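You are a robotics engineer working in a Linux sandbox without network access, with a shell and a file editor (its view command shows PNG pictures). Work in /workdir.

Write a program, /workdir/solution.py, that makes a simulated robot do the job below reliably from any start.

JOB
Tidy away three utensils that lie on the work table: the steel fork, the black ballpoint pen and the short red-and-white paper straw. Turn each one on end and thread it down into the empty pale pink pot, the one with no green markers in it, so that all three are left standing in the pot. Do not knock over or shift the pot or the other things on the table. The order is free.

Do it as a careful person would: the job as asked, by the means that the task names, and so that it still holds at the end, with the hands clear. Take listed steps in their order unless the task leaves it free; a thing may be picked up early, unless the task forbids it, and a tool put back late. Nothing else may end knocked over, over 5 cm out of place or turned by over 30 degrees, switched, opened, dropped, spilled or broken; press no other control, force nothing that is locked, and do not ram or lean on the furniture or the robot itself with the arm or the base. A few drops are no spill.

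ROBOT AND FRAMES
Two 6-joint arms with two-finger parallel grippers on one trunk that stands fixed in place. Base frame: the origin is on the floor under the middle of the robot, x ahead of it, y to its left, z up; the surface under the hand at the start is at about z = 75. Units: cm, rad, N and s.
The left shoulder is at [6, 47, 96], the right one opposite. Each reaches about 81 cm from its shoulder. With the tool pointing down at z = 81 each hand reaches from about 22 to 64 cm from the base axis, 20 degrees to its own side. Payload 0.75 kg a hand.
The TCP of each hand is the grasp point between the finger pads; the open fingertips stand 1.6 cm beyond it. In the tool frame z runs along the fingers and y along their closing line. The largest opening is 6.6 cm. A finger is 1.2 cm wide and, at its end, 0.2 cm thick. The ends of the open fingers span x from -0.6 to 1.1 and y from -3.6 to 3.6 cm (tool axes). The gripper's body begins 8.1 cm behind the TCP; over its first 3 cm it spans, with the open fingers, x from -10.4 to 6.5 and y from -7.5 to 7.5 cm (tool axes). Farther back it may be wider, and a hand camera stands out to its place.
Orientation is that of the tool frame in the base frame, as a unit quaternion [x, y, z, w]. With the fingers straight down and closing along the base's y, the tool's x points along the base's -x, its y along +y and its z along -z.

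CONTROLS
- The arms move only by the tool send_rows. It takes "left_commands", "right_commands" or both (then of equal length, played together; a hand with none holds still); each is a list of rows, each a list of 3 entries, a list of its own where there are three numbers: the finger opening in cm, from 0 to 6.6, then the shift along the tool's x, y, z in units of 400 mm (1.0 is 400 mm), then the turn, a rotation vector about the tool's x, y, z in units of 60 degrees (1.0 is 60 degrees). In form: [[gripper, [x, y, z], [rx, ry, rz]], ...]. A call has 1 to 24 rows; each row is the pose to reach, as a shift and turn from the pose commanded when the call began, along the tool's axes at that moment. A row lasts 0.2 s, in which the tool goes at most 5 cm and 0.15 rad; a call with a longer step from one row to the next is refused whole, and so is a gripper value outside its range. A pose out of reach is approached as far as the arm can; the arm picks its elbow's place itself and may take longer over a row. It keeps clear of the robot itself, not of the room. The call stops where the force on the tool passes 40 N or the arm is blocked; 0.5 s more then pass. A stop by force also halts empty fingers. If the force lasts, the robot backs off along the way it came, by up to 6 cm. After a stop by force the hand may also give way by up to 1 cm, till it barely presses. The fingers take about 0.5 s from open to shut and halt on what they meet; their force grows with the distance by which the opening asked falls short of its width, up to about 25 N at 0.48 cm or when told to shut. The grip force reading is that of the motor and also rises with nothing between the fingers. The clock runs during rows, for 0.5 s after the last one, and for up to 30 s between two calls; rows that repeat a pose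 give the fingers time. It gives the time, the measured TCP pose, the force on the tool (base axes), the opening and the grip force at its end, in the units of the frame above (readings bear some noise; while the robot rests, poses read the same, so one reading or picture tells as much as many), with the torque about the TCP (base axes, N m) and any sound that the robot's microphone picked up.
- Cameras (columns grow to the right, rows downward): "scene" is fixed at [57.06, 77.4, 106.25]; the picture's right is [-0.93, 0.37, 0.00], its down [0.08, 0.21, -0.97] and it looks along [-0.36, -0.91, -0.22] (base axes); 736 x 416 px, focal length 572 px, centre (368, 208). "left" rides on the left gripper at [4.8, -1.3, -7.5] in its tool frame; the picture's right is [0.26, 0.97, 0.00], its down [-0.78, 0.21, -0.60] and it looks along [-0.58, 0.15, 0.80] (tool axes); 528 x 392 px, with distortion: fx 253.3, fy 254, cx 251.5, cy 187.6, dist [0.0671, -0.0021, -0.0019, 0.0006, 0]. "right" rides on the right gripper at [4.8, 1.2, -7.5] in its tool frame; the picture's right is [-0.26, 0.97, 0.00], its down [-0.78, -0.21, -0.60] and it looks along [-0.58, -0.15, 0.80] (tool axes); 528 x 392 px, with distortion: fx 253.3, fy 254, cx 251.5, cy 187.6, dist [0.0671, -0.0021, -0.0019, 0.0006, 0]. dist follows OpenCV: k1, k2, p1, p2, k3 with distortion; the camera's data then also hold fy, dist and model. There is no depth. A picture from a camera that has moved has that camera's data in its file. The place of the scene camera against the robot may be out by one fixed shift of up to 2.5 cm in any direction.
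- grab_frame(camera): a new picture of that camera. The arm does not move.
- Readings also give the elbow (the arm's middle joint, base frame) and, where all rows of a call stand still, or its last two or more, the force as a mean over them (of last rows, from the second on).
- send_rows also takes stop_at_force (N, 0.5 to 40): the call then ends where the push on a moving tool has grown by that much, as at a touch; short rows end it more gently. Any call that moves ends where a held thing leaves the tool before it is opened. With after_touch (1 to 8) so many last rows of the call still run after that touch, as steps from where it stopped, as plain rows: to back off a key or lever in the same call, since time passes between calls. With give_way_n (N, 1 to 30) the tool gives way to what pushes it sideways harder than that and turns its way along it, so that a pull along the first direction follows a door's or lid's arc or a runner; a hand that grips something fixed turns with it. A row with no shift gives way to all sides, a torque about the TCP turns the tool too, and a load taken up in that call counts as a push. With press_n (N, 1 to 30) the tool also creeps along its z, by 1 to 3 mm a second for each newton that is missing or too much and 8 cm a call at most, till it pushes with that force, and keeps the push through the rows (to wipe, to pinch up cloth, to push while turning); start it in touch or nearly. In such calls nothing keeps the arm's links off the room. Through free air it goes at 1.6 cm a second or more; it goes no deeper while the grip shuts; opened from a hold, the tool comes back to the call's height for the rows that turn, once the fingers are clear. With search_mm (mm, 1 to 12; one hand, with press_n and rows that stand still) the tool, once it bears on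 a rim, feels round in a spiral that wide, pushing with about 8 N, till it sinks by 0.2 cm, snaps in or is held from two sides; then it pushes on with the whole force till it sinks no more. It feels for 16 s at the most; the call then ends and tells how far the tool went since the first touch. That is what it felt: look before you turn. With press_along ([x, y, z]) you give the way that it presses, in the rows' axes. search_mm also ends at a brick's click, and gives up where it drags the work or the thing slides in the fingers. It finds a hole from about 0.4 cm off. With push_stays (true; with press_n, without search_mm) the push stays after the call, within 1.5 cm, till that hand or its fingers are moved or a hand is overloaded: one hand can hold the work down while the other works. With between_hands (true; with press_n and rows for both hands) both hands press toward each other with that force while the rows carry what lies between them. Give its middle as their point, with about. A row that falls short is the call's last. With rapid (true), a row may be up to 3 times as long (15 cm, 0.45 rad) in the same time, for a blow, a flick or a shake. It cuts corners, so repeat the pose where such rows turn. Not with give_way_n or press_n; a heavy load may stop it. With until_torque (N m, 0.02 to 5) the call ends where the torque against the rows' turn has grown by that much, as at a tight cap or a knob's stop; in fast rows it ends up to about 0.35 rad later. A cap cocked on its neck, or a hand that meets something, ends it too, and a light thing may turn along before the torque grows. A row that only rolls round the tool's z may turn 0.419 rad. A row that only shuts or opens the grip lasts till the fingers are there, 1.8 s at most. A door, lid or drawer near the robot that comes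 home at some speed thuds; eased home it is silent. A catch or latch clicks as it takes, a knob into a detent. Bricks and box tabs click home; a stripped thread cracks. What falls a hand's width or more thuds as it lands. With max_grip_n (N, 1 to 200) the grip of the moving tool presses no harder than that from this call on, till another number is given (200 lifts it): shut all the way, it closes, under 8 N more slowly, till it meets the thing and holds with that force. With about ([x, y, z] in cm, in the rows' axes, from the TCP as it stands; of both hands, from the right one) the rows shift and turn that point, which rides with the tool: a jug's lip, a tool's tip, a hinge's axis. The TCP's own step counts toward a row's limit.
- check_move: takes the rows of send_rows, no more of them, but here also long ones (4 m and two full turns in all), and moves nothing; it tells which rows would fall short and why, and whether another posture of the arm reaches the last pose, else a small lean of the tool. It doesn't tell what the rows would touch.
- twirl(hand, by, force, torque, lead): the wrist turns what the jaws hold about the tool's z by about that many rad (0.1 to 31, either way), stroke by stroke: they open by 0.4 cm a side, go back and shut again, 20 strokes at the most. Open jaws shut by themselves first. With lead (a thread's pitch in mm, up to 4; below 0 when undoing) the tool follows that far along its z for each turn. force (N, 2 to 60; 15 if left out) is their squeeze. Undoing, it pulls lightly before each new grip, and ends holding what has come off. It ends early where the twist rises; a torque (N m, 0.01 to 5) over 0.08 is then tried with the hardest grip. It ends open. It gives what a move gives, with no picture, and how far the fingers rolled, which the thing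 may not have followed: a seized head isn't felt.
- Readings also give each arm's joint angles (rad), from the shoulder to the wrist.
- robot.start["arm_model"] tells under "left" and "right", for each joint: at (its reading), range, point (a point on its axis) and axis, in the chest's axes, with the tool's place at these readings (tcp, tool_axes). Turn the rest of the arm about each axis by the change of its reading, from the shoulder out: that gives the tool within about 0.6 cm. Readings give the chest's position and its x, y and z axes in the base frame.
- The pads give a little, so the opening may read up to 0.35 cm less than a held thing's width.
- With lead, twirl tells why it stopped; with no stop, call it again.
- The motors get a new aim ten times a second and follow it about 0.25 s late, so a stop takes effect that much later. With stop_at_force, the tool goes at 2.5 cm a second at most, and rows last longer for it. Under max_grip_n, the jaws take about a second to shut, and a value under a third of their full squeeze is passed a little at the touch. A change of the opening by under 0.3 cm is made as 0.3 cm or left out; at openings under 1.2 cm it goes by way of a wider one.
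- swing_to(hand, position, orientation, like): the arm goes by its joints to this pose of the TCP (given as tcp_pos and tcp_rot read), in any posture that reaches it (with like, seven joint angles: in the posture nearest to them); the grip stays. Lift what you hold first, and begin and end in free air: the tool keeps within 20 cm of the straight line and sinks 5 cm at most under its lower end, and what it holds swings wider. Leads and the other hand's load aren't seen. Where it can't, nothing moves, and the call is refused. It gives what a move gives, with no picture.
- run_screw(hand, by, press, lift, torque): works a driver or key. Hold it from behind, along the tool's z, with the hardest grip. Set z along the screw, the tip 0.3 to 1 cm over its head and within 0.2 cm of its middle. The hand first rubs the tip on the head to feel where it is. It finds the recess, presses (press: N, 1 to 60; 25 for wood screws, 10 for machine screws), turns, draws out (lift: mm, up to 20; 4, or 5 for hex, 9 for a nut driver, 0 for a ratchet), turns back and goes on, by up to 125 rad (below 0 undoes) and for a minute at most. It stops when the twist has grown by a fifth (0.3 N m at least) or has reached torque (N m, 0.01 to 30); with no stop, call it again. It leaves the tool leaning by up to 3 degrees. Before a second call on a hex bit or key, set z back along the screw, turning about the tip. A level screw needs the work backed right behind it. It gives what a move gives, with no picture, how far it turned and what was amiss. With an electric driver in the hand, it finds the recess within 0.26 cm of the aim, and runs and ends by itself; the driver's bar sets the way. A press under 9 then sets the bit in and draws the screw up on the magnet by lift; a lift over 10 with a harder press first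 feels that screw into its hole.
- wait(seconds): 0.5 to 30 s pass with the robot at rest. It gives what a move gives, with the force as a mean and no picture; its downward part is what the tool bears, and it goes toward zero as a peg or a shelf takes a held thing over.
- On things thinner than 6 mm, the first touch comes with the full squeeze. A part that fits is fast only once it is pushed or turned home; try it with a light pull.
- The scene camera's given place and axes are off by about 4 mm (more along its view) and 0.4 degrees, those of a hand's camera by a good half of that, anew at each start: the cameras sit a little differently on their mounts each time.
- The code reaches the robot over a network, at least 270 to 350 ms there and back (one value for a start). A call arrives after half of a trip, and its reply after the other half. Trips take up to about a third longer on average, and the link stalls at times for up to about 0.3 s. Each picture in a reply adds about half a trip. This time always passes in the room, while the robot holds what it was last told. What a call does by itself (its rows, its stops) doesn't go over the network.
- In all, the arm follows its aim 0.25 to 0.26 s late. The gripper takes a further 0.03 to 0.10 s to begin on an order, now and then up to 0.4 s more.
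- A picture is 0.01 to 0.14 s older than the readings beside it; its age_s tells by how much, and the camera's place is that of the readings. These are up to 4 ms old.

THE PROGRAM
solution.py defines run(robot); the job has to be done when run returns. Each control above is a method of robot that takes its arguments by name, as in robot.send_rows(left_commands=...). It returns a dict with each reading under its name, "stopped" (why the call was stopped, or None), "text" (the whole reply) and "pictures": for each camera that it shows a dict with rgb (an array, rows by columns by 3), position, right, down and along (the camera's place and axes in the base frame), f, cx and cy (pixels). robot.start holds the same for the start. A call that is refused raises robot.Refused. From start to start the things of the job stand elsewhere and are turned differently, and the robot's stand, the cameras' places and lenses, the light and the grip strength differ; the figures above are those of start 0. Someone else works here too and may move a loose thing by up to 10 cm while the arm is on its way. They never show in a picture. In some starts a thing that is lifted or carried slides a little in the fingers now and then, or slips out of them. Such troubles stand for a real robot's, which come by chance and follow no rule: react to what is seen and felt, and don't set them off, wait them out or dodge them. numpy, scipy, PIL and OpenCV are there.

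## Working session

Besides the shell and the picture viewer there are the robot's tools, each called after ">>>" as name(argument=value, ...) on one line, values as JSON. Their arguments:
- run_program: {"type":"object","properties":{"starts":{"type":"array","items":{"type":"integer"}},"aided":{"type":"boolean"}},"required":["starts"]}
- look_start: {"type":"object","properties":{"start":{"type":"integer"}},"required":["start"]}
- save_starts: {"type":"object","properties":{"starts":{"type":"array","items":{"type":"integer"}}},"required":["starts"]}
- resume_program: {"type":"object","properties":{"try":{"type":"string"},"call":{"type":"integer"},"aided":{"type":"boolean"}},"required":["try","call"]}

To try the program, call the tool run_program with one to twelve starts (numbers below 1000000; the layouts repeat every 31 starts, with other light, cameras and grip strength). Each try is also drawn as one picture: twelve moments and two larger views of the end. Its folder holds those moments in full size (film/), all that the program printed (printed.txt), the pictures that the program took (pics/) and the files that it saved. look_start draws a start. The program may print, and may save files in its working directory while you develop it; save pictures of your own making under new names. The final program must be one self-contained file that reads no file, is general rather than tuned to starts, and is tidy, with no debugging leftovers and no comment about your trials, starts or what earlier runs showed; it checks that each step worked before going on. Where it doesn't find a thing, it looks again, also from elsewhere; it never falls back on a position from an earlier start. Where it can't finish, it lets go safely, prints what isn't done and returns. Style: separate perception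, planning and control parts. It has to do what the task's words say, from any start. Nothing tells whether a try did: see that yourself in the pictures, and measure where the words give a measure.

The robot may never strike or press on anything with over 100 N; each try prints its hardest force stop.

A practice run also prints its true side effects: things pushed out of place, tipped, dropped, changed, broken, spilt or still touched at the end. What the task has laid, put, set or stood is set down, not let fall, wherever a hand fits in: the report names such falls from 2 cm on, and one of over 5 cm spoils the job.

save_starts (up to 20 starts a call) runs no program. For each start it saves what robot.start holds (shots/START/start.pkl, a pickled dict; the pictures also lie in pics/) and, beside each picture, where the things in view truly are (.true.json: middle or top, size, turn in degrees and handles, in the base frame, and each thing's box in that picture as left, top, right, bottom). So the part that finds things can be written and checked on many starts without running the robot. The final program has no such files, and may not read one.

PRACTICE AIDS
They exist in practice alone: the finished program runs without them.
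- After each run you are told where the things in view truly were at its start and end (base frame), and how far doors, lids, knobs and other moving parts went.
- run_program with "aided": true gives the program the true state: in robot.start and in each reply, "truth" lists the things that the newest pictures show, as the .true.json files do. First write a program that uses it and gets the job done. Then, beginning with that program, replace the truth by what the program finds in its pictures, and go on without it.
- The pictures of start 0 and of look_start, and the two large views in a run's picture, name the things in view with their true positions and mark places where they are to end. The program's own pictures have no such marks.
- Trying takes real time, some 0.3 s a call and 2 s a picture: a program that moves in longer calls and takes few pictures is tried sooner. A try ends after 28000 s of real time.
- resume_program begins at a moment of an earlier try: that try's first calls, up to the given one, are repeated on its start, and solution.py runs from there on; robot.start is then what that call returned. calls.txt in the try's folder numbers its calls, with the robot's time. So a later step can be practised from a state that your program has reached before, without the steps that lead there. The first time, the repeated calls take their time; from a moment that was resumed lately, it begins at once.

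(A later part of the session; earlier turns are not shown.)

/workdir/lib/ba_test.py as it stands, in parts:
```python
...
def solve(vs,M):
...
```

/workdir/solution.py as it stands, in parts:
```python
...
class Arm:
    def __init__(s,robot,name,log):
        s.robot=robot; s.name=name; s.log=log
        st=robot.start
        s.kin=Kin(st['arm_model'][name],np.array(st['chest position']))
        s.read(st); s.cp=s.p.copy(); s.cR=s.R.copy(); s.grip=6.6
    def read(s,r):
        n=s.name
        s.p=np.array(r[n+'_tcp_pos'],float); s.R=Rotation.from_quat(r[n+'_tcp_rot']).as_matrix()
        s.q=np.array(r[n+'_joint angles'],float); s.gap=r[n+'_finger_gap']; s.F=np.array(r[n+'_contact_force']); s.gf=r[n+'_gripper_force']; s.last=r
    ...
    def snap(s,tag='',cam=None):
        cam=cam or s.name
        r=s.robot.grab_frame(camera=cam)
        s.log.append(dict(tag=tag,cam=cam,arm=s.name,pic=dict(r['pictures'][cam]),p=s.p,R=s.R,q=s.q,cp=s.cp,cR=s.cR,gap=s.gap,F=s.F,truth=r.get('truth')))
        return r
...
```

```bash
cd /workdir; mkdir -p src; cat > src/a_head.py <<'E'
"""Stand the paper straw, the ballpoint pen and the fork in the empty pot.

Parts: geometry, perception (table map, finders), planning (clearance, grasps,
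insertions, routes), control (hands) and the job that ties them together.
Lengths are in cm, angles in rad and places in the base frame unless said otherwise.
"""
import itertools
import math
from dataclasses import dataclass, field

import cv2
import numpy as np
from scipy.optimize import least_squares
from scipy.spatial.transform import Rotation

SIDES = ("left", "right")
TABLE_Z = 75.0
UP = np.array([0.0, 0.0, 1.0])
rad = math.radians

POT_RADIUS = 3.75
POT_BORE = 3.25
POT_RIM_Z = TABLE_Z + 8.8
POT_FLOOR_Z = TABLE_Z + 0.7

PLINTH_FRONT_X = 18.2
PLINTH_TOP_Z = 83.3

OPEN = 6.6
FINGERTIP = np.array([0.85, 0.0, 1.6])    # tool frame: the tip's corner on the camera's side


# ============================================================================
# Geometry
# ============================================================================

def unit(v):
    v = np.asarray(v, float)
    return v / np.linalg.norm(v)


def heading(angle):
    return np.array([math.cos(angle), math.sin(angle), 0.0])


def azimuth(v):
    return math.atan2(v[1], v[0])


def wrap(angle):
    return (angle + math.pi) % (2 * math.pi) - math.pi


def rot(vector):
    return cv2.Rodrigues(np.array(vector, float))[0]


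def rotvec(matrix):
    return Rotation.from_matrix(matrix).as_rotvec()


def rot_x(a):
    c, s = math.cos(a), math.sin(a)
    return np.array([[1, 0, 0], [0, c, -s], [0, s, c]])


def rot_y(a):
    c, s = math.cos(a), math.sin(a)
    return np.array([[c, 0, s], [0, 1, 0], [-s, 0, c]])


def rot_z(a):
    c, s = math.cos(a), math.sin(a)
    return np.array([[c, -s, 0], [s, c, 0], [0, 0, 1]])


def tool_axes(facing, lean, roll=0.0):
    """Fingers down, the camera looking toward `facing`; `lean` tips the fingers that way."""
    return rot_z(facing) @ rot_x(roll) @ rot_y(-lean) @ np.diag([-1.0, 1.0, -1.0])


@dataclass
class Pose:
    p: np.ndarray
    R: np.ndarray

    def apply(self, points):
        return np.asarray(points, float) @ self.R.T + self.p

    def local(self, points):
        return (np.asarray(points, float) - self.p) @ self.R

    def then(self, other):
        return Pose(self.apply(other.p), self.R @ other.R)

    def inverse(self):
        return Pose(-self.p @ self.R, self.R.T)

    def shifted(self, by):
        return Pose(self.p + by, self.R)

    def toward(self, other, share):
        turn = rotvec(self.R.T @ other.R)
        return Pose(self.p + share * (other.p - self.p), self.R @ rot(share * turn))

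    def apart(self, other):
        """Distance and angle to another pose."""
        cosine = (np.sum(self.R * other.R) - 1) / 2
        return np.linalg.norm(other.p - self.p), math.acos(min(1.0, max(-1.0, cosine)))


class Kinematics:
    """Closed-form model of one arm, elbow up. Joint vectors have six entries."""

    LINK_TO_TOOL = np.array([[0.0, 0, 1], [0, 1, 0], [-1, 0, 0]])
    JOINTS = [0, 1, 3, 4, 5, 6]

    def __init__(self, start, side):
        model = start["arm_model"][side]
        points = np.array(model["point"])
        at = np.array(model["at"])[self.JOINTS]
        self.low, self.high = np.array(model["range"])[self.JOINTS].T
        self.sense = model["axis"][0][2]
        self.shoulder = points[1] + start["chest position"]
        upper, fore = points[3] - points[1], points[5] - points[3]
        self.upper, self.fore = np.linalg.norm(upper), np.linalg.norm(fore)
        self.hand = np.linalg.norm(model["tcp"] - points[5])
        out = heading(self.sense * at[0])
        self.upper_zero = math.atan2(upper @ out, upper[2]) - at[1]
        self.fore_zero = math.atan2(-fore[2], fore @ out) - at[1] - at[2]

    def links(self, q):
        """Elbow, wrist and tool pose."""
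        waist = rot_z(self.sense * q[0])
        rise, dip = q[1] + self.upper_zero, q[1] + q[2] + self.fore_zero
        elbow = self.shoulder + waist @ [math.sin(rise), 0, math.cos(rise)] * self.upper
        wrist = elbow + waist @ [math.cos(dip), 0, -math.sin(dip)] * self.fore
        axes = (waist @ rot_y(dip) @ rot_x(self.sense * q[3]) @ rot_y(q[4])
                @ rot_x(self.sense * q[5]) @ self.LINK_TO_TOOL)
        return elbow, wrist, Pose(wrist + self.hand * axes[:, 2], axes)

    def pose(self, q):
        return self.links(q)[2]

    def stretch(self, pose):
        """How far the wrist is short of the arm's full reach."""
        wrist = pose.p - self.hand * pose.R[:, 2] - self.shoulder
        return self.upper + self.fore - np.linalg.norm(wrist)

    def joints(self, pose):
        """Joint angles for a pose, limits aside; beyond reach, those of the stretched arm."""
        wrist = pose.p - self.hand * pose.R[:, 2] - self.shoulder
        waist, out = azimuth(wrist), math.hypot(wrist[0], wrist[1])
        span = np.linalg.norm(wrist)
        cosine = (self.upper ** 2 + span ** 2 - self.fore ** 2) / (2 * self.upper * span)
        rise = math.atan2(out, wrist[2]) - math.acos(min(1.0, cosine))
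        dip = math.atan2(self.upper * math.cos(rise) - wrist[2], out - self.upper * math.sin(rise))
        rest = (rot_z(waist) @ rot_y(dip)).T @ pose.R @ self.LINK_TO_TOOL.T
        shoulder = rise - self.upper_zero
        return np.array([self.sense * waist, shoulder, dip - self.fore_zero - shoulder,
                         self.sense * math.atan2(rest[1, 0], -rest[2, 0]),
                         math.acos(min(1.0, max(-1.0, rest[0, 0]))),
                         self.sense * math.atan2(rest[0, 1], rest[0, 2])])

    def slack(self, q):
        """Least distance of the joints from their limits and from a straight wrist or elbow."""
        return min((q - self.low).min(), (self.high - q).min(), q[4] - 0.15, q[2] - 0.42)

E
cat > src/b_map.py <<'E'

# ============================================================================
# Perception: pictures, and the table map that calibrates arms and cameras
# ============================================================================

def finger_hulls(gap):
    """Convex pieces that cover the two fingers, in the tool frame."""
    blade = ([(x, y, 1.6) for x in (0.0, 0.85) for y in (0.0, 0.2)]
             + [(x, y, -4.2) for x in (-2.1, 2.0) for y in (0.55, 2.6)])
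    bulge = [(1.1 + 1.35 * math.cos(a), y, -4.75 + 1.35 * math.sin(a))
             for a in np.radians([-60, -20, 20, 60, 100]) for y in (0.7, 3.0)]
    root = [(x, y, z) for x, z in ((2.3, -4.2), (-2.1, -4.2), (1.8, -7.0), (-2.7, -7.0))
            for y in (0.6, 2.8)]
    return [(np.array(piece) + [0, gap / 2, 0]) * [1, sign, 1]
            for piece in (blade, bulge, root) for sign in (1, -1)]


class Grid:
    """A level raster: column numbers grow with x, row numbers with y."""

    def __init__(self, low, high, cell):
        self.cell = cell
        self.origin = np.array(low[:2], float)
        self.size = tuple(max(1, int(round((high[k] - low[k]) / cell))) for k in (0, 1))

    @classmethod
    def around(cls, centre, reach, cell):
        centre = np.asarray(centre[:2], float)
        return cls(centre - reach, centre + reach, cell)

    def places(self, cells):
        return self.origin + self.cell * np.asarray(cells, float)

    def cells(self, places):
        return (np.asarray(places, float)[..., :2] - self.origin) / self.cell

    def mesh(self):
        return np.meshgrid(*(np.float32(self.origin[k] + self.cell * np.arange(self.size[k]))
                             for k in (0, 1)))


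class View:
    """One undistorted picture of a hand camera, with the camera's best known pose."""

    def __init__(self, picture, side, gap):
        self.side, self.gap = side, gap
        self.K = np.array([[picture["f"], 0, picture["cx"]],
                           [0, picture.get("fy", picture["f"]), picture["cy"]], [0, 0, 1]])
        raw = np.ascontiguousarray(picture["rgb"], np.uint8)
        dist = np.array(picture.get("dist", np.zeros(5)), float)
        self.rgb = cv2.undistort(raw, self.K, dist)
        self.frame = cv2.undistort(np.full(raw.shape[:2], 255, np.uint8), self.K, dist) == 255
        axes = np.array([picture["right"], picture["down"], picture["along"]], float).T
        self.reported = Pose(np.array(picture["position"], float), Rotation.from_matrix(axes).as_matrix())
        self.camera = self.reported
        self.tool = None            # true pose of the tool
        self.q = None               # joint readings
        self.clear = None           # pixels that the fingers do not cover
        self.nudge = np.zeros(6)    # what the arm's calibration leaves unexplained

    def mask_fingers(self, mount, margin=7):
        covered = np.uint8(~self.frame)
        for hull in finger_hulls(self.gap):
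            points = mount.local(hull)
            points[:, 2] = np.maximum(points[:, 2], 0.3)
            pixels = (points / points[:, 2:]) @ self.K.T
            cv2.fillConvexPoly(covered, cv2.convexHull(np.int32(pixels[:, :2])), 1)
        grown = cv2.dilate(covered, cv2.getStructuringElement(cv2.MORPH_ELLIPSE, (2 * margin + 1,) * 2))
        self.clear = np.uint8(grown == 0)

    def pixels(self, points):
        local = self.camera.local(points)
        depth = np.maximum(local[..., 2:], 1e-3)
        return (local / depth)[..., :2] @ self.K[:2, :2].T + self.K[:2, 2]

    def sees(self, points):
        """Which points fall on uncovered pixels."""
        pixels = np.rint(np.clip(self.pixels(points), -1, 9999)).astype(int)
        rows, columns = self.clear.shape
        u, v = pixels[..., 0], pixels[..., 1]
        inside = (u >= 0) & (u < columns) & (v >= 0) & (v < rows)
        return inside & (self.clear[v.clip(0, rows - 1), u.clip(0, columns - 1)] > 0)

    def sample(self, image, points):
        """Values of an image of this view at a table of 3-D points."""
        pixels = np.float32(np.clip(self.pixels(points), -10, 9999))
        return cv2.remap(image, pixels[..., 0], pixels[..., 1], cv2.INTER_LINEAR,
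                         borderMode=cv2.BORDER_REPLICATE)

    def homography(self, z=TABLE_Z, camera=None):
        """From (x, y) on a level plane to pixels."""
        camera = camera or self.camera
        return self.K @ np.c_[camera.R[0], camera.R[1], (z * UP - camera.p) @ camera.R]

    def rectify(self, image, grid, z=TABLE_Z, slant=1.6):
        """The image as seen from straight above on a level plane, and where that is valid."""
        to_plane = np.array([[grid.cell, 0, grid.origin[0]], [0, grid.cell, grid.origin[1]], [0, 0, 1]])
        warp = self.homography(z) @ to_plane
        eye, along = self.camera.p, self.camera.R[:, 2]
        height = eye[2] - z
        shrink = grid.cell * self.K[0, 0] / max(height, 1.0)
        if shrink > 1.2:
            image = cv2.GaussianBlur(image, (0, 0), 0.4 * shrink)
        flat = cv2.warpPerspective(image, warp, grid.size, flags=cv2.INTER_LINEAR | cv2.WARP_INVERSE_MAP)
        valid = cv2.warpPerspective(self.clear, warp, grid.size,
                                    flags=cv2.INTER_NEAREST | cv2.WARP_INVERSE_MAP) > 0
        x, y = grid.mesh()
        x, y = x - eye[0], y - eye[1]
        valid &= (x * x + y * y < (slant * height) ** 2) & (x * along[0] + y * along[1] > height * along[2])
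        return flat, valid


def transfer(homography, points):
    mapped = np.c_[points, np.ones(len(points))] @ homography.T
    return mapped[:, :2] / mapped[:, 2:]


def masked_blur(image, weight, sigma):
    total = cv2.GaussianBlur(weight, (0, 0), sigma) + 1e-4
    if image.ndim == 3:
        weight, total = weight[..., None], total[..., None]
    return cv2.GaussianBlur(image * weight, (0, 0), sigma) / total


def texture(view, grid):
    """Band-passed, contrast-normalised top view of the table, and where it is valid."""
    grey = np.log(np.float32(view.rgb).mean(axis=2) + 10)
    flat, valid = view.rectify(grey, grid)
    weight = np.float32(valid & (grid.mesh()[0] > PLINTH_FRONT_X + 1))
    band = masked_blur(flat, weight, 0.8) - masked_blur(flat, weight, 4)
    return band / np.sqrt(masked_blur(band * band, weight, 4) + 1e-5) * weight, weight


def peak_offset(before, peak, after):
    return 0.5 * (before - after) / (before - 2 * peak + after - 1e-9)


def match_views(first, second, grid, search, most=90):
    """Pixel pairs at which two views show the same spot of the table, or None."""
    half, reach = 12, int(math.ceil(search / grid.cell))
    (a, a_ok), (b, b_ok) = texture(first, grid), texture(second, grid)
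    window = (2 * half + 1,) * 2
    shared = cv2.blur(a_ok, window) * cv2.blur(b_ok, window) > 0.85
    step = max(7, int(math.sqrt(shared.sum() / most)))
    pad = half + reach
    a, b = np.pad(a, pad), np.pad(b, pad)
    pairs = []
    for row, column in np.argwhere(shared[::step, ::step]) * step:
        patch = a[row + reach:row + reach + window[0], column + reach:column + reach + window[0]]
        scores = cv2.matchTemplate(b[row:row + 2 * pad + 1, column:column + 2 * pad + 1],
                                   patch, cv2.TM_CCOEFF_NORMED)
        _, best, _, (i, j) = cv2.minMaxLoc(scores)
        if best > 0.5 and 0 < min(i, j) and max(i, j) < 2 * reach:
            pairs.append((column, row, column + i - reach + peak_offset(*scores[j, i - 1:i + 2]),
                          row + j - reach + peak_offset(*scores[j - 1:j + 2, i])))
    if len(pairs) < 12:
        return None
    pairs = np.array(pairs, float)
    found, inliers = cv2.findHomography(pairs[:, :2], pairs[:, 2:], cv2.RANSAC, 1.0)
    if found is None or inliers.sum() < max(12, 0.35 * len(pairs)):
        return None
    pairs = pairs[inliers.ravel() > 0]
    return (transfer(first.homography(), grid.places(pairs[:, :2])),
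            transfer(second.homography(), grid.places(pairs[:, 2:])))


class TableMap:
    """Ties the hand cameras' pictures together by the table's texture.

    The adjustment yields, for each arm, the offsets of its joint readings, the shift of
    its base and the seat of its camera, and with them the true pose of tool and camera.
    """

    ARM_PRIOR = np.r_[0.03, 0.01, 0.01, 0.06, 0.06, 0.07, [0.4] * 3, [0.18] * 3, [0.004] * 3]
    VIEW_PRIOR = np.r_[[0.06] * 3, [0.0025] * 3]
    AREA = Grid((PLINTH_FRONT_X, -80), (100, 80), 1.0)

    def __init__(self, start, arms):
        self.arms = arms
        self.errors = {side: np.zeros(len(self.ARM_PRIOR)) for side in SIDES}
        self.mounts = {}
        for side in SIDES:
            model = start["arm_model"][side]
            tool = arms[side].pose(np.array(model["at"])[Kinematics.JOINTS])
            self.mounts[side] = tool.inverse().then(View(start["pictures"][side], side, OPEN).reported)
        self.views, self.links = [], {}

    def true_pose(self, side, readings, errors=None):
        errors = self.errors[side] if errors is None else errors
        return self.arms[side].pose(readings + errors[:6]).shifted(errors[6:9])

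    def readings(self, side, pose):
        """Joint readings at which the tool truly has this pose."""
        errors = self.errors[side]
        return self.arms[side].joints(pose.shifted(-errors[6:9])) - errors[:6]

    def mount(self, side, errors=None):
        errors = self.errors[side] if errors is None else errors
        return Pose(self.mounts[side].p + errors[9:12], rot(errors[12:]) @ self.mounts[side].R)

    def _poses(self, view, errors, nudge):
        tool = self.true_pose(view.side, view.q, errors)
        tool = Pose(tool.p + nudge[:3], rot(nudge[3:]) @ tool.R)
        return tool, tool.then(self.mount(view.side, errors))

    def _place(self, view):
        view.tool, view.camera = self._poses(view, self.errors[view.side], view.nudge)

    def view(self, picture, side, gap):
        """A view posed by the calibration as it stands."""
        view = View(picture, side, gap)
        view.q = self.arms[side].joints(view.reported.then(self.mounts[side].inverse()))
        view.mask_fingers(self.mount(side))
        self._place(view)
        return view

    def add(self, view, search=0.9):
        """Take a view into the map; tells whether it could be tied to earlier ones."""
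        self.views.append(view)
        tied = self._link(len(self.views) - 1, search)
        if tied:
            self._adjust()
        return tied

    def rebuild(self):
        """Match all views anew, now that their poses are roughly right."""
        self.links = {}
        for index in range(1, len(self.views)):
            self._link(index, 0.9)
        self._adjust()

    def _link(self, index, search, partners=3):
        view = self.views[index]
        blank = np.zeros(view.clear.shape, np.uint8)
        seen = [other.rectify(blank, self.AREA)[1] for other in self.views[:index + 1]]
        overlaps = [seen[index] & other for other in seen[:index]]
        tied = 0
        for other in np.argsort([-overlap.sum() for overlap in overlaps])[:partners + 2]:
            cells = np.argwhere(overlaps[other])[:, ::-1]
            if len(cells) < 50 or tied == partners:
                break
            grid = Grid(self.AREA.places(cells.min(axis=0)) - search,
                        self.AREA.places(cells.max(axis=0)) + search, 0.15 if search < 2 else 0.22)
            pairs = match_views(view, self.views[other], grid, search)
            if pairs is not None:
                self.links[index, other] = pairs
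                tied += 1
        return tied > 0

    def _adjust(self, rounds=4):
        """Robust Gauss-Newton over both arms' errors and every view's nudge."""
        size = len(self.ARM_PRIOR)
        prior = np.r_[np.tile(self.ARM_PRIOR, 2), np.tile(self.VIEW_PRIOR, len(self.views))]
        for _ in range(rounds):
            state = np.concatenate([self.errors[side] for side in SIDES] + [v.nudge for v in self.views])
            normal, gradient = np.diag(prior ** -2.0), state / prior ** 2
            planes = [self._plane_slopes(view) for view in self.views]
            columns = [np.r_[size * SIDES.index(view.side) + np.arange(size), 2 * size + 6 * k + np.arange(6)]
                       for k, view in enumerate(self.views)]
            for (i, j), (at_i, at_j) in self.links.items():
                for source, target, origin, goal in ((i, j, at_i, at_j), (j, i, at_j, at_i)):
                    misfit, slopes = self._transfer_misfit(planes[source], planes[target], origin, goal)
                    weight = 0.5 / (1 + misfit ** 2)
                    both = np.r_[columns[source], columns[target]]
                    np.add.at(normal, np.ix_(both, both), slopes.T @ (slopes * weight[:, None]))
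                    np.add.at(gradient, both, slopes.T @ (misfit * weight))
            state = state - np.linalg.solve(normal, gradient)
            self.errors = {side: state[size * k:size * (k + 1)] for k, side in enumerate(SIDES)}
            for view, nudge in zip(self.views, state[2 * size:].reshape(-1, 6)):
                view.nudge = nudge
                self._place(view)

    def _plane_slopes(self, view, step=1e-5):
        """The view's table homography and its derivatives by the arm's errors and the nudge."""
        state = np.r_[self.errors[view.side], view.nudge]
        plane = view.homography()
        moved = [view.homography(camera=self._poses(view, x[:-6], x[-6:])[1])
                 for x in state + step * np.eye(len(state))]
        return plane, (np.array(moved) - plane) / step

    @staticmethod
    def _transfer_misfit(source, target, origin, goal):
        inverse = np.linalg.inv(source[0])
        across = target[0] @ inverse
        changes = np.concatenate([-across @ source[1] @ inverse, target[1] @ inverse])
        points = np.c_[origin, np.ones(len(origin))]
        mapped = points @ across.T
        pixels = mapped[:, :2] / mapped[:, 2:]
        moved = np.einsum("kab,nb->nak", changes, points)
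        slopes = (moved[:, :2] - pixels[..., None] * moved[:, 2:]) / mapped[:, 2:, None]
        return (pixels - goal).ravel(), slopes.reshape(-1, len(changes))

E
cat > src/e_control.py <<'E'

# ============================================================================
# Control
# ============================================================================

class Blocked(Exception):
    """A move that should have been free was stopped."""


class Hand:
    """Moves one arm to true poses, allowing for its reading errors and joint friction."""

    FRICTION = np.array([0.0025, 0.016, 0.006, 0.003, 0.004, 0.002])    # lag of a moving joint
    DROOP = np.array([0.0, -0.005, 0.0, 0.0, 0.0, 0.0])

    def __init__(self, robot, side, table):
        self.robot, self.side, self.table = robot, side, table
        self.arm = table.arms[side]
        self.opening = OPEN
        self.aim = None             # commanded pose, in the readings' terms
        self.lead = np.zeros(6)     # how far the command runs ahead of the path
        self._read(robot.start)

    def _read(self, reply):
        side = self.side
        self.q = np.array(reply[side + "_joint angles"])[Kinematics.JOINTS]
        self.gap = reply[side + "_finger_gap"]
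        self.force = np.array(reply[side + "_contact_force"])
        self.read_pose = Pose(np.array(reply[side + "_tcp_pos"]),
                              Rotation.from_quat(reply[side + "_tcp_rot"]).as_matrix())

    @property
    def pose(self):
        return self.table.true_pose(self.side, self.q)

    def joints_for(self, pose):
        return self.table.readings(self.side, pose)

    def picture(self):
        picture = self.robot.grab_frame(camera=self.side)["pictures"][self.side]
        view = self.table.view(picture, self.side, self.gap)
        self.q = view.q
        return view

    def synchronise(self):
        """Make the commanded pose known by swinging to the pose that is read. Needs free air."""
        self.aim = self.read_pose
        try:
            self._read(self.robot.swing_to(hand=self.side, position=self.aim.p.tolist(),
                                           orientation=Rotation.from_matrix(self.aim.R).as_quat().tolist(),
                                           like=np.insert(self.q, 2, 0.0).tolist()))
        except self.robot.Refused:
            pass

    def _send(self, poses, **options):
        """Play commanded poses as rows; returns why they were stopped, or None."""
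        for first in range(0, len(poses), 24):
            batch = poses[first:first + 24]
            rows = [[self.opening, (self.aim.local(pose.p) / 40).tolist(),
                     (rotvec(self.aim.R.T @ pose.R) / rad(60)).tolist()] for pose in batch]
            reply = self.robot.send_rows(**{self.side + "_commands": rows}, **options)
            self._read(reply)
            self.aim = self.read_pose if reply["stopped"] else batch[-1]
            if reply["stopped"]:
                return reply["stopped"]
        return None

    def _rows(self, path, step):
        """Commanded poses along a dense joint path, each joint led by its friction."""
        lag = self.arm.joints(self.aim) - self.q
        lead = np.clip(lag - self.DROOP, -self.FRICTION, self.FRICTION)
        poses, last = [], self.aim
        for k, (before, q) in enumerate(zip(path, path[1:]), 1):
            lead = np.clip(lead + 12 * (q - before), -self.FRICTION, self.FRICTION)
            pose = self.arm.pose(np.clip(q + lead + self.DROOP, self.arm.low, self.arm.high))
            distance, angle = last.apart(pose)
            share = max(distance / step, angle / (0.035 * step))
            if share >= 0.8 or k == len(path) - 1:
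                count = max(1, math.ceil(max(distance / 4.8, angle / 0.145, share / 1.3)))
                poses += [last.toward(pose, (n + 1) / count) for n in range(count)]
                last = pose
        return poses

    def follow(self, stops, step=3.5, rest=1, **options):
        """Go through joint readings, straight in joint space between them."""
        path = [self.q]
        for stop in stops:
            count = max(1, math.ceil(np.abs(stop - path[-1]).max() / 0.004))
            path += list(np.linspace(path[-1], stop, count + 1)[1:])
        poses = self._rows(path, step)
        stopped = self._send(poses + poses[-1:] * rest, **options)
        if stopped:
            raise Blocked(stopped)

    def line(self, goal, step=1.5, **options):
        """Go straight to a true pose."""
        begin = self.pose
        distance, angle = begin.apart(goal)
        count = max(1, math.ceil(max(distance / 1.0, angle / 0.05)))
        self.follow([self.joints_for(begin.toward(goal, (k + 1) / count)) for k in range(count)],
                    step, **options)

    def trim(self, goal, tolerance=0.15, tries=2):
        """Work off what is left of the way to a true pose."""
        for _ in range(tries):
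            if self.pose.apart(goal)[0] < tolerance:
                break
            miss = self.joints_for(goal) - self.q
            command = self.arm.joints(self.aim)
            lag = command - self.q - self.DROOP
            slack = np.maximum(0, 0.8 * self.FRICTION - np.sign(miss) * lag) * (np.abs(miss) > 0.002)
            self.nudge(self.arm.pose(command + miss + np.sign(miss) * slack))

    def nudge(self, aim, rest=2, step=0.6, **options):
        """Move the commanded pose itself."""
        distance, angle = self.aim.apart(aim)
        count = max(1, math.ceil(max(distance / step, angle / 0.1)))
        stopped = self._send([self.aim.toward(aim, (k + 1) / count) for k in range(count)] + [aim] * rest,
                             **options)
        if stopped:
            raise Blocked(stopped)

    def grip(self, opening, rows=3, **options):
        self.opening = float(opening)
        self._send([self.aim] * rows, **options)

E
cat > exp/dev.py <<'E'

# ---- development harness ----
import pickle, time
np.set_printoptions(suppress=True, linewidth=200, precision=2)
LOG=[]; NOTES=open('notes.txt','w')
def note(*a):
    print(*a,file=NOTES,flush=True)
class Spy:
    def __init__(s,robot): s.robot=robot; s.start=robot.start; s.Refused=robot.Refused; s.truth={}; s.n=0; s.see(robot.start); s.last=None
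    def see(s,r):
        for t in r.get('truth') or []:
            if t['name'] in ('fork','ballpoint pen','paper straw','pen pot'): s.truth[t['name']]=t
    def __getattr__(s,name):
        def call(**kw):
            r=getattr(s.robot,name)(**kw); s.n+=1; s.see(r); s.last=r
            if name=='grab_frame':
                LOG.append(dict(n=s.n,cam=kw['camera'],pic=dict(r['pictures'][kw['camera']]),truth=dict(s.truth),gap=getattr(s,'gaps',{}).get(kw['camera'],6.6)))
            elif 'left_finger_gap' in r: s.gaps={k:r[k+'_finger_gap'] for k in SIDES}
            if r.get('stopped'): note('call',s.n,name,'STOPPED',r['stopped'])
            return r
        return call
def brief(t): return (t['centre'],t.get('yaw'),t.get('tilt'),t.get('foot_top_z'))
E
cat > exp/e4.py <<'E'
def survey(hands,table):
    for h in hands.values(): h.synchronise()
    P=lambda h,x,y,z,f,l:Pose(np.array([x,y*(1 if h.side=='left' else -1),z],float),tool_axes(rad(f)*(1 if h.side=='left' else -1),rad(l)))
    for h in sorted(hands.values(),key=lambda h:-abs(h.pose.p[1])):
        h.follow([h.joints_for(P(h,28,50,106,0,0))])
    for h in hands.values():
        for x in [(32,42,104,0,-15),(32,22,104,0,-20),(32,3,103,0,-10),(44,8,101,-20,5),(46,22,100,-90,-10),(42,30,102,-170,-30),(44,24,100,80,-15)]:
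            g=P(h,*x); q=h.joints_for(g)
            if h.arm.slack(q)<0: note('slack',x,h.arm.slack(q)); continue
            h.follow([q]); v=h.picture(); t=time.process_time(); ok=table.add(v,5.0)
            note(h.side,x,ok,'miss',h.pose.p-g.p,'t %.1f'%(time.process_time()-t),np.degrees(table.errors[h.side][:6]),table.errors[h.side][6:12])
        h.follow([h.joints_for(P(h,28,50,106,0,0))])
    t=time.process_time(); table.rebuild(); note('rebuild',time.process_time()-t,len(table.links))
    for s in SIDES: note(s,np.degrees(table.errors[s][:6]),table.errors[s][6:12],np.degrees(table.errors[s][12:]))
    note(np.array([v.nudge for v in table.views]).std(0)*[1,1,1,57,57,57])
def run(robot):
    robot=Spy(robot)
    try: main(robot)
    finally: pickle.dump(LOG,open('log.pkl','wb'))
def main(robot):
    arms={s:Kinematics(robot.start,s) for s in SIDES}
    table=TableMap(robot.start,arms)
    hands={s:Hand(robot,s,table) for s in SIDES}
    survey(hands,table)
    for name,side,L,below,thick,surf in (('paper straw','left',10.2,8.8,0.7,75.2),('ballpoint pen','left',15.5,9.8,0.8,75.0),('fork','right',18.2,10.5,0.6,75.0)):
        h=hands[side]; t=robot.truth[name]; c=np.array(t['centre']); u=heading(rad(t['yaw']))
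        if name!='fork' and u@(c-h.arm.shoulder)<0: u=-u
        g=c+u*(L/2-below); g[2]=surf
        a=rad(35); R=tool_axes(azimuth(u),a)
        G=Pose(g-R@FINGERTIP,R)
        h.opening=3.0
        h.follow([h.joints_for(G.shifted(-10*R[:,2]+6*UP))]); table.add(h.picture())
        pre=G.shifted(-3*R[:,2]+1*UP); h.line(pre); v=h.picture(); ok=table.add(v); note(name,'pre miss',h.pose.p-pre.p,ok,v.nudge[:3],'F',h.force)
        near=G.shifted(0.6*UP); h.line(near,step=0.8); h.picture(); note(' near miss',h.pose.p-near.p,'F',h.force)
        for k in range(8):
            z0=h.pose.apply(FINGERTIP)[2]
            h.nudge(h.aim.shifted(-0.2*UP)); h.picture(); z=h.pose.apply(FINGERTIP)[2]
            note('  down',k,'tip z %.2f'%z,'aim-read %.2f'%(h.aim.p[2]-h.read_pose.p[2]),h.pose.p-G.p,'F',h.force)
            if k>1 and z0-z<0.05 and z<surf+0.4: break
        h.nudge(h.aim.shifted(0.6*UP)); h.picture(); note('  back tip z %.2f'%h.pose.apply(FINGERTIP)[2],'F',h.force)
        h.grip(0,rows=6,max_grip_n=8 if name=='paper straw' else 200); h.picture(); note(' closed gap',h.gap,robot.last.get(side+'_gripper_force'),'tip z %.2f'%h.pose.apply(FINGERTIP)[2],brief(robot.truth[name]))
        d=h.pose.R.T@u; tip=h.pose.local(c+u*L/2)
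        h.line(h.pose.shifted(-5*R[:,2]+5*UP)); h.picture(); robot.grab_frame(camera='scene'); note(' lifted gap',h.gap,brief(robot.truth[name]),'pred',h.pose.apply(tip-d*L/2),np.degrees(np.arcsin((h.pose.R@d)[2])))
        pot=np.array(robot.truth['pen pot']['centre']); pot[2]=0
        hh=azimuth(pot-h.arm.shoulder)+(0 if side=='left' else 0)
        best=None
        for off in range(-90,91,10):
            Ri=tool_axes(rad(-90 if side=='left' else 90)+rad(off)+math.pi,-rad(35)); hv=-heading(rad(-90 if side=='left' else 90)+rad(off)+math.pi)
            H=Pose(pot+(POT_RIM_Z+2)*UP-Ri@tip,Ri); F=Pose(pot-1.5*hv+(POT_FLOOR_Z+0.3)*UP-Ri@tip,Ri)
            s=min(h.arm.slack(h.joints_for(H)),h.arm.slack(h.joints_for(F)))
            if s>0.05 and (best is None or abs(off)<best[0]): best=(abs(off),H,F,hv,off)
        _,H,F,hv,off=best; note(' insert off',off)
        up=h.pose.shifted(10*UP-3*heading(azimuth(h.pose.p-h.arm.shoulder)))
        h.follow([h.joints_for(up),h.joints_for(H.shifted(5*UP-4*hv))],step=2.5); table.add(h.picture())
        h.line(H); h.picture(); h.trim(H); h.picture(); robot.grab_frame(camera='scene')
        note(' hover gap',h.gap,'miss',h.pose.p-H.p,brief(robot.truth[name]),'pred',h.pose.apply(tip-d*L/2),np.degrees(np.arcsin((h.pose.R@d)[2])))
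        h.line(F,step=1.0); h.picture(); robot.grab_frame(camera='scene')
        note(' in gap',h.gap,'miss',h.pose.p-F.p,brief(robot.truth[name]),'pred',h.pose.apply(tip-d*L/2),brief(robot.truth['pen pot']))
        h.grip(2.5,rows=5); h.picture(); note(' released',brief(robot.truth[name]))
        h.line(h.pose.shifted(-7*F.R[:,2]+3*UP)); h.grip(6.6); h.picture(); robot.grab_frame(camera='scene'); note(' away',brief(robot.truth[name]),brief(robot.truth['pen pot']))
        h.line(h.pose.shifted(8*UP-2*hv)); h.picture()
        if name!='paper straw': h.follow([h.joints_for(Pose(np.array([28,50 if side=='left' else -50,106.]),tool_axes(0,0)))])
E
cat src/a_head.py src/b_map.py src/e_control.py exp/dev.py exp/e4.py > solution.py
```

```text
(no output)
```

>>> run_program(starts=[12], aided=true)

```text
start 12: the program ran to its end; ended at 286 s after 167 calls; force stops 0; side effects: none; picture: runs/006_start12/film.png
truly, at the start (base frame, cm): fork middle [45.1, -13.5, 75.8], turned 0.0 degrees; pot top [32.2, 5.8, 75.7], turned -48.0 degrees; ballpoint pen middle [36.1, 24.3, 75.4], turned 72.0 degrees; paper straw middle [59.5, 6.4, 75.6], turned -35.0 degrees; pen pot middle [32.2, 5.8, 79.4], turned -48.0 degrees; used glove middle [54.1, 19.8, 76.4]; record card middle [54.8, -8.6, 75.1], turned -88.0 degrees; scent menu middle [57.0, 19.7, 75.1], turned -88.0 degrees; ink pad middle [51.0, 47.5, 75.8], turned -90.0 degrees; metal sheet middle [58.3, 12.4, 75.0], turned -89.0 degrees; instruction card middle [58.5, 6.3, 75.2], turned -90.0 degrees; rubber stamp middle [44.5, 58.5, 78.9], turned -90.0 degrees; scent menu middle [59.0, 7.0, 75.1], turned -91.0 degrees; jigger middle [67.3, -10.2, 79.3], turned -90.0 degrees; mixing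 glass middle [74.1, 19.6, 83.2], turned -90.0 degrees; putty lump middle [73.4, 39.5, 75.8], turned -34.0 degrees
truly, at the end (base frame, cm): fork middle [47.8, -13.2, 75.7], turned -6.0 degrees; pot top [32.2, 5.8, 75.7], turned -47.0 degrees; ballpoint pen middle [32.6, 4.1, 82.4], turned -101.0 degrees; paper straw middle [31.7, 5.3, 80.2], turned 87.0 degrees; rubber stamp middle [44.5, 58.5, 78.9], turned -90.0 degrees; ink pad middle [51.0, 47.5, 75.8], turned -90.0 degrees; kitchen timer middle [47.0, 67.5, 76.7], turned -90.0 degrees; gift card middle [56.0, 59.5, 75.0], turned -86.0 degrees
truly, parts that move: dial turns from 0 (shut) to 355 (open) degrees: 0 at the start, 0 to 0 on the way, 0 at the end; spray button slides from 0 (shut) to 4 (open) mm: -0 at the start, -0 to -0 on the way, -0 at the end
```

```bash
cd /workdir; cat runs/006_start12/notes.txt; cat > sheet.py <<'E'
import sys,pickle,cv2,numpy as np
run=sys.argv[1]; log=pickle.load(open(run+'/log.pkl','rb'))
if len(sys.argv)<3: print([(i,e['n'],e['cam'][0]) for i,e in enumerate(log)]); sys.exit()
idx=[int(a) for a in sys.argv[2].split(',')]; cols=int(sys.argv[3]) if len(sys.argv)>3 else 4; sc=float(sys.argv[4]) if len(sys.argv)>4 else 0.7
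ims=[]
for i in idx:
    im=log[i]['pic']['rgb'][...,::-1].copy()
    if log[i]['cam']=='scene': im=im[12:404,104:632].copy()
    cv2.putText(im,'%d %s'%(i,log[i]['cam'][0]),(5,385),0,0.8,(0,255,0),2); ims.append(im)
while len(ims)%cols: ims.append(np.zeros_like(ims[0]))
cv2.imwrite('v/a.png',cv2.resize(np.vstack([np.hstack(ims[k:k+cols]) for k in range(0,len(ims),cols)]),None,fx=sc,fy=sc,interpolation=cv2.INTER_AREA))
E
python3 sheet.py runs/006_start12
```

```text
left (32, 42, 104, 0, -15) False miss [-0.05 -0.09 -0.28] t 0.0 [0. 0. 0. 0. 0. 0.] [0. 0. 0. 0. 0. 0.]
left (32, 22, 104, 0, -20) True miss [-0.62 -0.17 -0.58] t 0.0 [0.   0.02 0.1  1.98 0.9  0.59] [ 0.   -0.    0.03  0.01  0.    0.  ]
left (32, 3, 103, 0, -10) True miss [ 0.01  0.12 -1.25] t 0.1 [-0.   -0.12  0.16  1.99  0.88  0.76] [ 0.    0.   -0.02 -0.02  0.    0.  ]
left (44, 8, 101, -20, 5) True miss [-0.15  0.09 -1.64] t 0.1 [ 0.   -0.12  0.07  1.96  0.95  0.79] [-0.    0.   -0.03 -0.05 -0.01 -0.01]
left (46, 22, 100, -90, -10) True miss [-0.26  0.13 -1.13] t 0.1 [-0.   -0.15  0.2   1.97  0.85  0.83] [ 0.    0.   -0.05  0.11 -0.    0.01]
left (42, 30, 102, -170, -30) True miss [-0.27 -0.04 -0.55] t 0.1 [-0.   -0.1   0.31  1.98  0.62  0.79] [ 0.   -0.    0.03  0.06  0.   -0.06]
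left (44, 24, 100, 80, -15) True miss [-0.11  0.23 -0.94] t 0.1 [ 0.   -0.02  0.23  1.92  0.65  0.76] [-0.    0.    0.05  0.06  0.02 -0.07]
right (32, 42, 104, 0, -15) True miss [-0.38  0.28 -0.63] t 0.1 [ 1.1   0.15  0.15 -1.24  0.49  2.22] [-0.03  0.13 -0.13 -0.    0.03  0.03]
right (32, 22, 104, 0, -20) True miss [ 0.19  0.25 -0.21] t 0.2 [ 1.47 -0.42 -0.11 -2.21 -1.45  0.98] [-0.09  0.31  0.09  0.03  0.07 -0.02]
right (32, 3, 103, 0, -10) True miss [-0.26  0.24 -1.54] t 0.2 [ 1.64  0.09 -0.31 -2.23 -1.65  1.16] [-0.1   0.28  0.16  0.07  0.06 -0.07]
right (44, 8, 101, -20, 5) True miss [-0.14 -0.11 -1.77] t 0.1 [ 1.61  0.39 -0.61 -2.34 -1.57  1.1 ] [-0.1   0.16  0.11  0.19  0.28 -0.27]
right (46, 22, 100, -90, -10) True miss [-0.11 -0.21 -1.3 ] t 0.2 [ 1.61  0.49 -0.59 -2.5  -1.6   1.2 ] [-0.09  0.21  0.2   0.38  0.18 -0.27]
right (42, 30, 102, -170, -30) True miss [ 0.06 -0.13 -0.57] t 0.2 [ 1.61  0.63 -0.53 -2.55 -1.84  1.11] [-0.1   0.23  0.26  0.34  0.19 -0.4 ]
right (44, 24, 100, 80, -15) True miss [ 0.08 -0.17 -0.83] t 0.2 [ 1.59  0.6  -0.52 -2.56 -1.85  1.11] [-0.1   0.23  0.23  0.34  0.21 -0.42]
rebuild 1.48521109 35
left [-1.35 -0.18  0.37  1.99  0.57  0.75] [ 0.1  -0.19  0.11  0.09 -0.   -0.04] [-0.04  0.31 -0.01]
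right [ 1.6   0.55 -0.53 -2.57 -1.86  1.07] [-0.1   0.19  0.21  0.36  0.2  -0.42] [-0.01  0.09 -0.01]
[0.03 0.03 0.02 0.05 0.06 0.04]
paper straw pre miss [-0.49  0.45 -1.4 ] True [-0.06 -0.03 -0.04] F [-12.9  10.    5. ]
 near miss [-0.2   0.15 -0.6 ] F [-12.6  11.2   9.8]
  down 0 tip z 75.18 aim-read 0.05 [-0.17  0.13 -0.02] F [-12.1  10.1   8. ]
  down 1 tip z 75.13 aim-read -0.15 [-0.08  0.1  -0.07] F [-8.7  8.2 13.3]
  down 2 tip z 75.13 aim-read -0.35 [-0.03  0.07 -0.07] F [-13.3  10.4  13.8]
  back tip z 75.14 F [-0.2 -1.1  7.7]
 closed gap 0.7 None tip z 75.15 ([60.5, 5.2, 75.7], -36.0, 4, [75.2, 76.1])
 lifted gap 0.7 ([57.5, 7.3, 82.9], -36.0, 3, [82.5, 83.4]) pred [56.47  8.35 82.87] -2.1962148545427085
 insert off 0
 hover gap 0.7 miss [ 0.01  0.22 -0.31] ([31.9, 4.5, 89.3], 90.0, 68, [84.4, 94.2]) pred [32.19  4.29 90.28] -69.34420816826152
 in gap 0.7 miss [-0.06  0.17 -0.34] ([31.9, 6.1, 80.4], 88.0, 62, [75.7, 85.0]) pred [32.14  5.7  80.44] ([32.2, 5.8, 79.4], -48.0, 0, [75.0, 83.8])
 released ([31.9, 5.6, 80.1], 88.0, 55, [75.7, 84.5])
 away ([31.9, 5.6, 80.1], 88.0, 55, [75.7, 84.5]) ([32.2, 5.8, 79.4], -48.0, 0, [75.0, 83.8])
ballpoint pen pre miss [-0.45  0.27 -0.58] True [-0.08 -0.05 -0.04] F [ 4.7 -0.1  6.5]
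 near miss [-0.41  0.45 -0.44] F [-11.4   6.3  10.9]
  down 0 tip z 75.18 aim-read -0.03 [-0.39  0.42  0.18] F [-13.1   8.9  15.6]
  down 1 tip z 75.16 aim-read -0.21 [-0.38  0.41  0.16] F [-9.6  7.8 19.2]
  down 2 tip z 75.13 aim-read -0.40 [-0.33  0.42  0.13] F [-14.3  12.2  25. ]
  back tip z 75.15 F [-4.1  7.2 12.1]
 closed gap 0.68 None tip z 75.15 ([36.0, 24.3, 75.5], 72.0, 0, [75.0, 75.9])
 lifted gap 0.68 ([36.4, 27.3, 84.0], 71.0, 1, [83.5, 84.4]) pred [36.45 27.31 83.92] 0.0761064326047889
 insert off 0
 hover gap 0.68 miss [ 0.05  0.34 -0.66] ([32.2, 3.4, 92.7], -90.0, 70, [85.2, 100.1]) pred [32.23  3.51 92.42] -69.56657117040841
 in gap 0.68 miss [-0.17  0.31 -0.43] ([32.0, 4.8, 83.1], -90.0, 69, [75.7, 90.5]) pred [32.01  4.97 82.85] ([32.2, 5.8, 79.4], -48.0, 0, [75.0, 83.8])
 released ([32.4, 4.2, 82.2], -86.0, 60, [75.6, 88.9])
 away ([32.4, 4.2, 82.2], -86.0, 60, [75.6, 88.9]) ([32.2, 5.8, 79.4], -48.0, 0, [75.0, 83.8])
fork pre miss [-0.38 -0.37 -1.11] False [0. 0. 0.] F [-8.5 -9.9  6. ]
 near miss [0.24 0.36 0.76] F [-10.2  -8.6  20. ]
  down 0 tip z 76.35 aim-read -1.31 [0.29 0.41 1.35] F [-10.3  -8.9  19.9]
  down 1 tip z 76.35 aim-read -1.51 [0.41 0.46 1.35] F [-11.4 -11.   23.2]
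  down 2 tip z 76.34 aim-read -1.69 [0.47 0.49 1.34] F [-10.7  -8.6  23.5]
  down 3 tip z 76.34 aim-read -1.89 [0.56 0.58 1.33] F [-11.5 -10.9  25.6]
  down 4 tip z 76.32 aim-read -2.07 [0.68 0.66 1.31] F [-10.4  -9.6  26.4]
  down 5 tip z 76.32 aim-read -2.29 [0.76 0.69 1.32] F [-10.1 -10.   27. ]
  down 6 tip z 76.31 aim-read -2.48 [0.84 0.76 1.3 ] F [-12.8 -12.8  29.4]
  down 7 tip z 76.30 aim-read -2.66 [0.94 0.86 1.29] F [-12.8 -14.   31.6]
  back tip z 76.30 F [-1.7 -0.5 20.9]
 closed gap 0.0 None tip z 76.35 ([48.2, -12.9, 75.7], -5.0, 1, [75.0, 76.5])
 lifted gap 0.0 ([47.8, -13.2, 75.7], -6.0, 0, [75.0, 76.5]) pred [ 41.97 -13.88  83.7 ] -1.1268392817683488
 insert off 0
 hover gap 0.0 miss [ 0.17 -0.01 -0.57] ([47.8, -13.2, 75.7], -6.0, 0, [75.0, 76.5]) pred [32.43  8.61 93.87] -71.4560823614259
 in gap 0.0 miss [-0.07 -0.22 -1.04] ([47.8, -13.2, 75.7], -6.0, 0, [75.0, 76.5]) pred [32.18  6.89 83.6 ] ([32.2, 5.8, 79.4], -48.0, 0, [75.0, 83.8])
 released ([47.8, -13.2, 75.7], -6.0, 0, [75.0, 76.5])
 away ([47.8, -13.2, 75.7], -6.0, 0, [75.0, 76.5]) ([32.2, 5.8, 79.4], -47.0, 0, [75.0, 83.8])
[(0, 6, 'l'), (1, 8, 'l'), (2, 10, 'l'), (3, 12, 'l'), (4, 14, 'l'), (5, 16, 'l'), (6, 19, 'l'), (7, 22, 'r'), (8, 24, 'r'), (9, 26, 'r'), (10, 28, 'r'), (11, 30, 'r'), (12, 32, 'r'), (13, 35, 'r'), (14, 38, 'l'), (15, 40, 'l'), (16, 42, 'l'), (17, 44, 'l'), (18, 46, 'l'), (19, 48, 'l'), (20, 50, 'l'), (21, 52, 'l'), (22, 54, 'l'), (23, 55, 's'), (24, 58, 'l'), (25, 60, 'l'), (26, 63, 'l'), (27, 64, 's'), (28, 66, 'l'), (29, 67, 's'), (30, 69, 'l'), (31, 72, 'l'), (32, 73, 's'), (33, 75, 'l'), (34, 78, 'l'), (35, 80, 'l'), (36, 82, 'l'), (37, 84, 'l'), (38, 86, 'l'), (39, 88, 'l'), (40, 90, 'l'), (41, 92, 'l'), (42, 94, 'l'), (43, 95, 's'), (44, 99, 'l'), (45, 101, 'l'), (46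, 104, 'l'), (47, 105, 's'), (48, 107, 'l'), (49, 108, 's'), (50, 110, 'l'), (51, 113, 'l'), (52, 114, 's'), (53, 116, 'l'), (54, 119, 'r'), (55, 121, 'r'), (56, 123, 'r'), (57, 125, 'r'), (58, 127, 'r'), (59, 129, 'r'), (60, 131, 'r'), (61, 133, 'r'), (62, 135, 'r'), (63, 137, 'r'), (64, 139, 'r'), (65, 141, 'r'), (66, 143, 'r'), (67, 145, 'r'), (68, 146, 's'), (69, 149, 'r'), (70, 151, 'r'), (71, 154, 'r'), (72, 155, 's'), (73, 157, 'r'), (74, 158, 's'), (75, 160, 'r'), (76, 163, 'r'), (77, 164, 's'), (78, 166, 'r')]
```

```bash
cd /workdir; python3 sheet.py runs/006_start12 14,15,20,21,22,26,28,31,35,41,46,48,54,55,56,67 4 0.75
```

```text
(no output)
```

View /workdir/v/a.png

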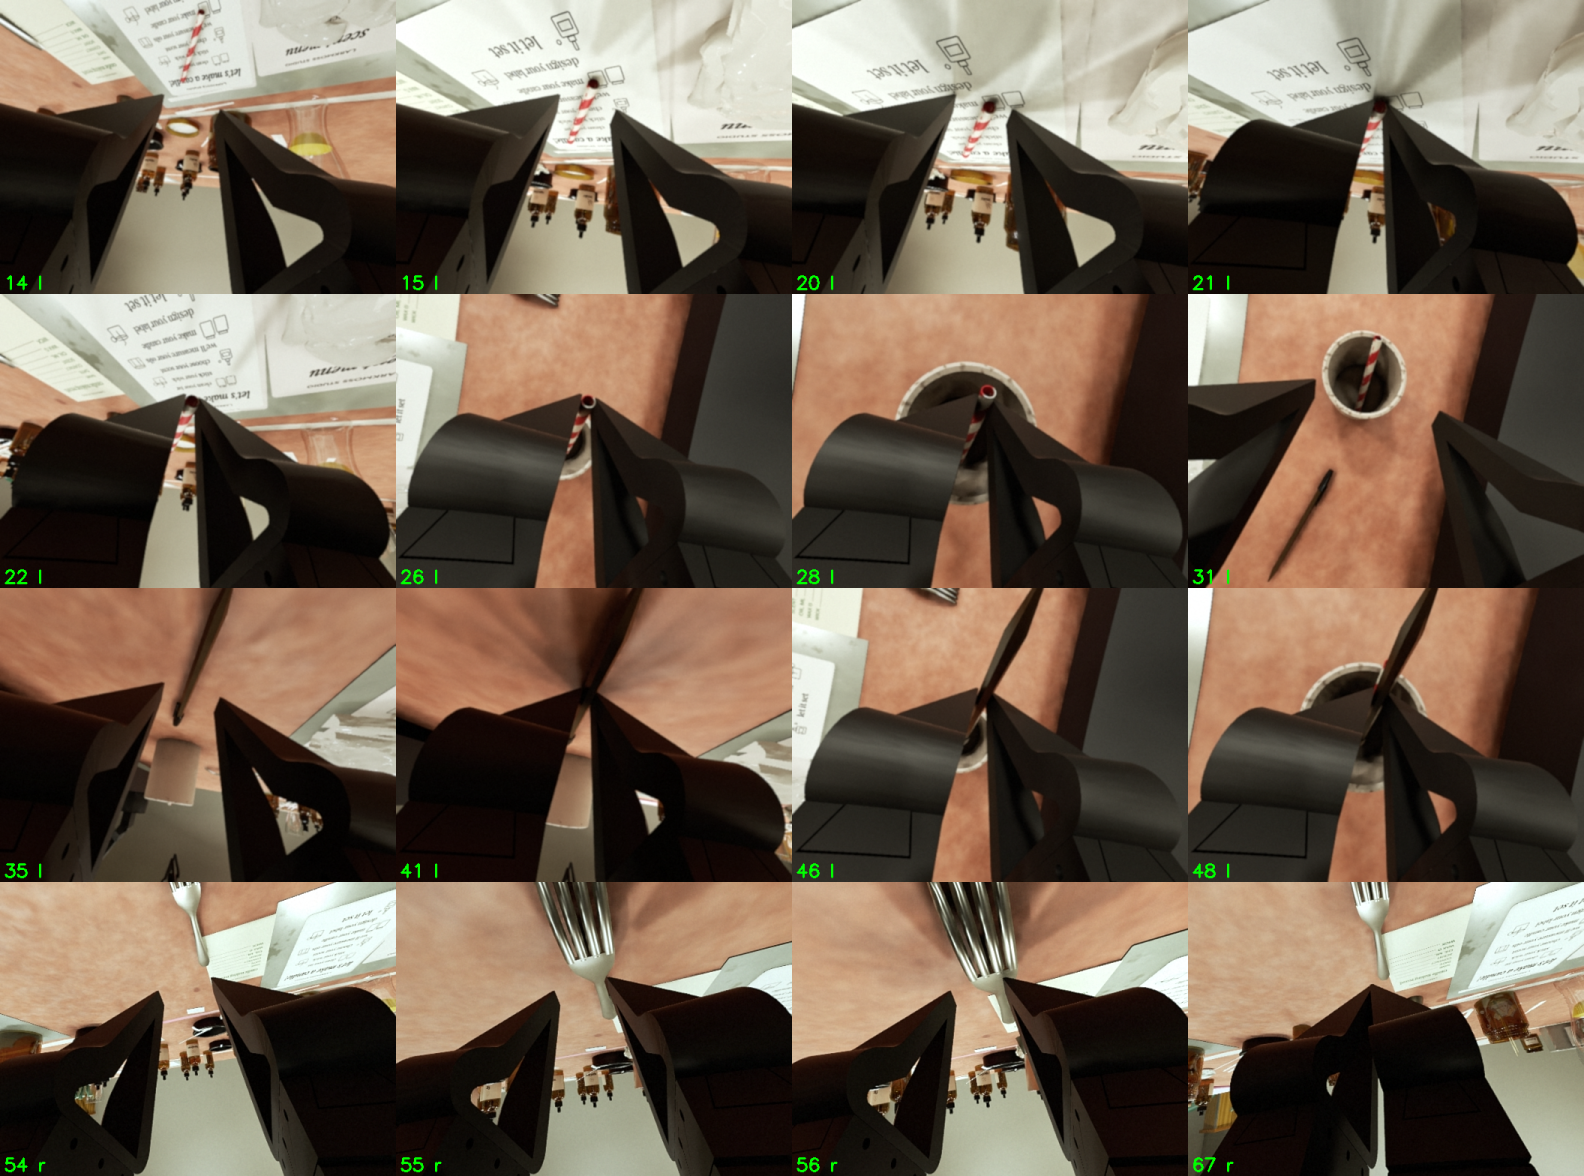

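```bash
cd /workdir; python3 - <<'E'
import pickle,numpy as np
log=pickle.load(open('runs/006_start12/log.pkl','rb'))
for i in list(range(0,23,1)): 
    if i<14 and i%4: continue
    print(i,log[i]['truth']['paper straw']['centre'],log[i]['truth']['paper straw']['yaw'],log[i]['pic']['position'])
for i in range(53,58): print(i,log[i]['truth']['fork']['centre'],log[i]['truth']['fork']['yaw'])
E
sed -n 1,8p runs/006_start12/calls.txt; cat runs/006_start12/printed.txt | head
```

```text
0 [59.5, 6.4, 75.6] -35.0 [ 29.36  40.73 112.19]
4 [59.5, 6.4, 75.6] -35.0 [ 45.33  25.63 107.24]
8 [59.5, 6.4, 75.6] -35.0 [ 30.45 -21.54 112.39]
12 [59.5, 6.4, 75.6] -35.0 [ 42.08 -32.65 109.61]
14 [59.5, 6.4, 75.6] -35.0 [43.7  15.37 93.39]
15 [59.5, 6.4, 75.6] -35.0 [46.75 13.2  82.61]
16 [60.5, 5.6, 75.6] -35.0 [48.35 11.94 80.35]
17 [60.5, 5.6, 75.6] -35.0 [48.38 11.92 80.33]
18 [60.6, 5.6, 75.6] -35.0 [48.45 11.89 80.24]
19 [60.7, 5.5, 75.6] -35.0 [48.49 11.86 80.23]
20 [60.7, 5.5, 75.6] -35.0 [48.5  11.85 80.24]
21 [60.5, 5.2, 75.7] -36.0 [48.45 11.87 80.26]
22 [57.5, 7.3, 82.9] -36.0 [45.64 13.79 88.01]
53 [45.1, -13.5, 75.8] 0.0
54 [45.1, -13.5, 75.8] 0.0
55 [45.1, -13.5, 75.8] 0.0
56 [47.6, -12.5, 75.8] 1.0
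57 [47.7, -12.4, 75.8] 1.0
1 0.9 s swing_to
2 1.9 s swing_to
3 4.8 s send_rows
4 9.2 s send_rows
5 11.0 s send_rows
6 11.3 s grab_frame
7 14.1 s send_rows
8 14.4 s grab_frame
```

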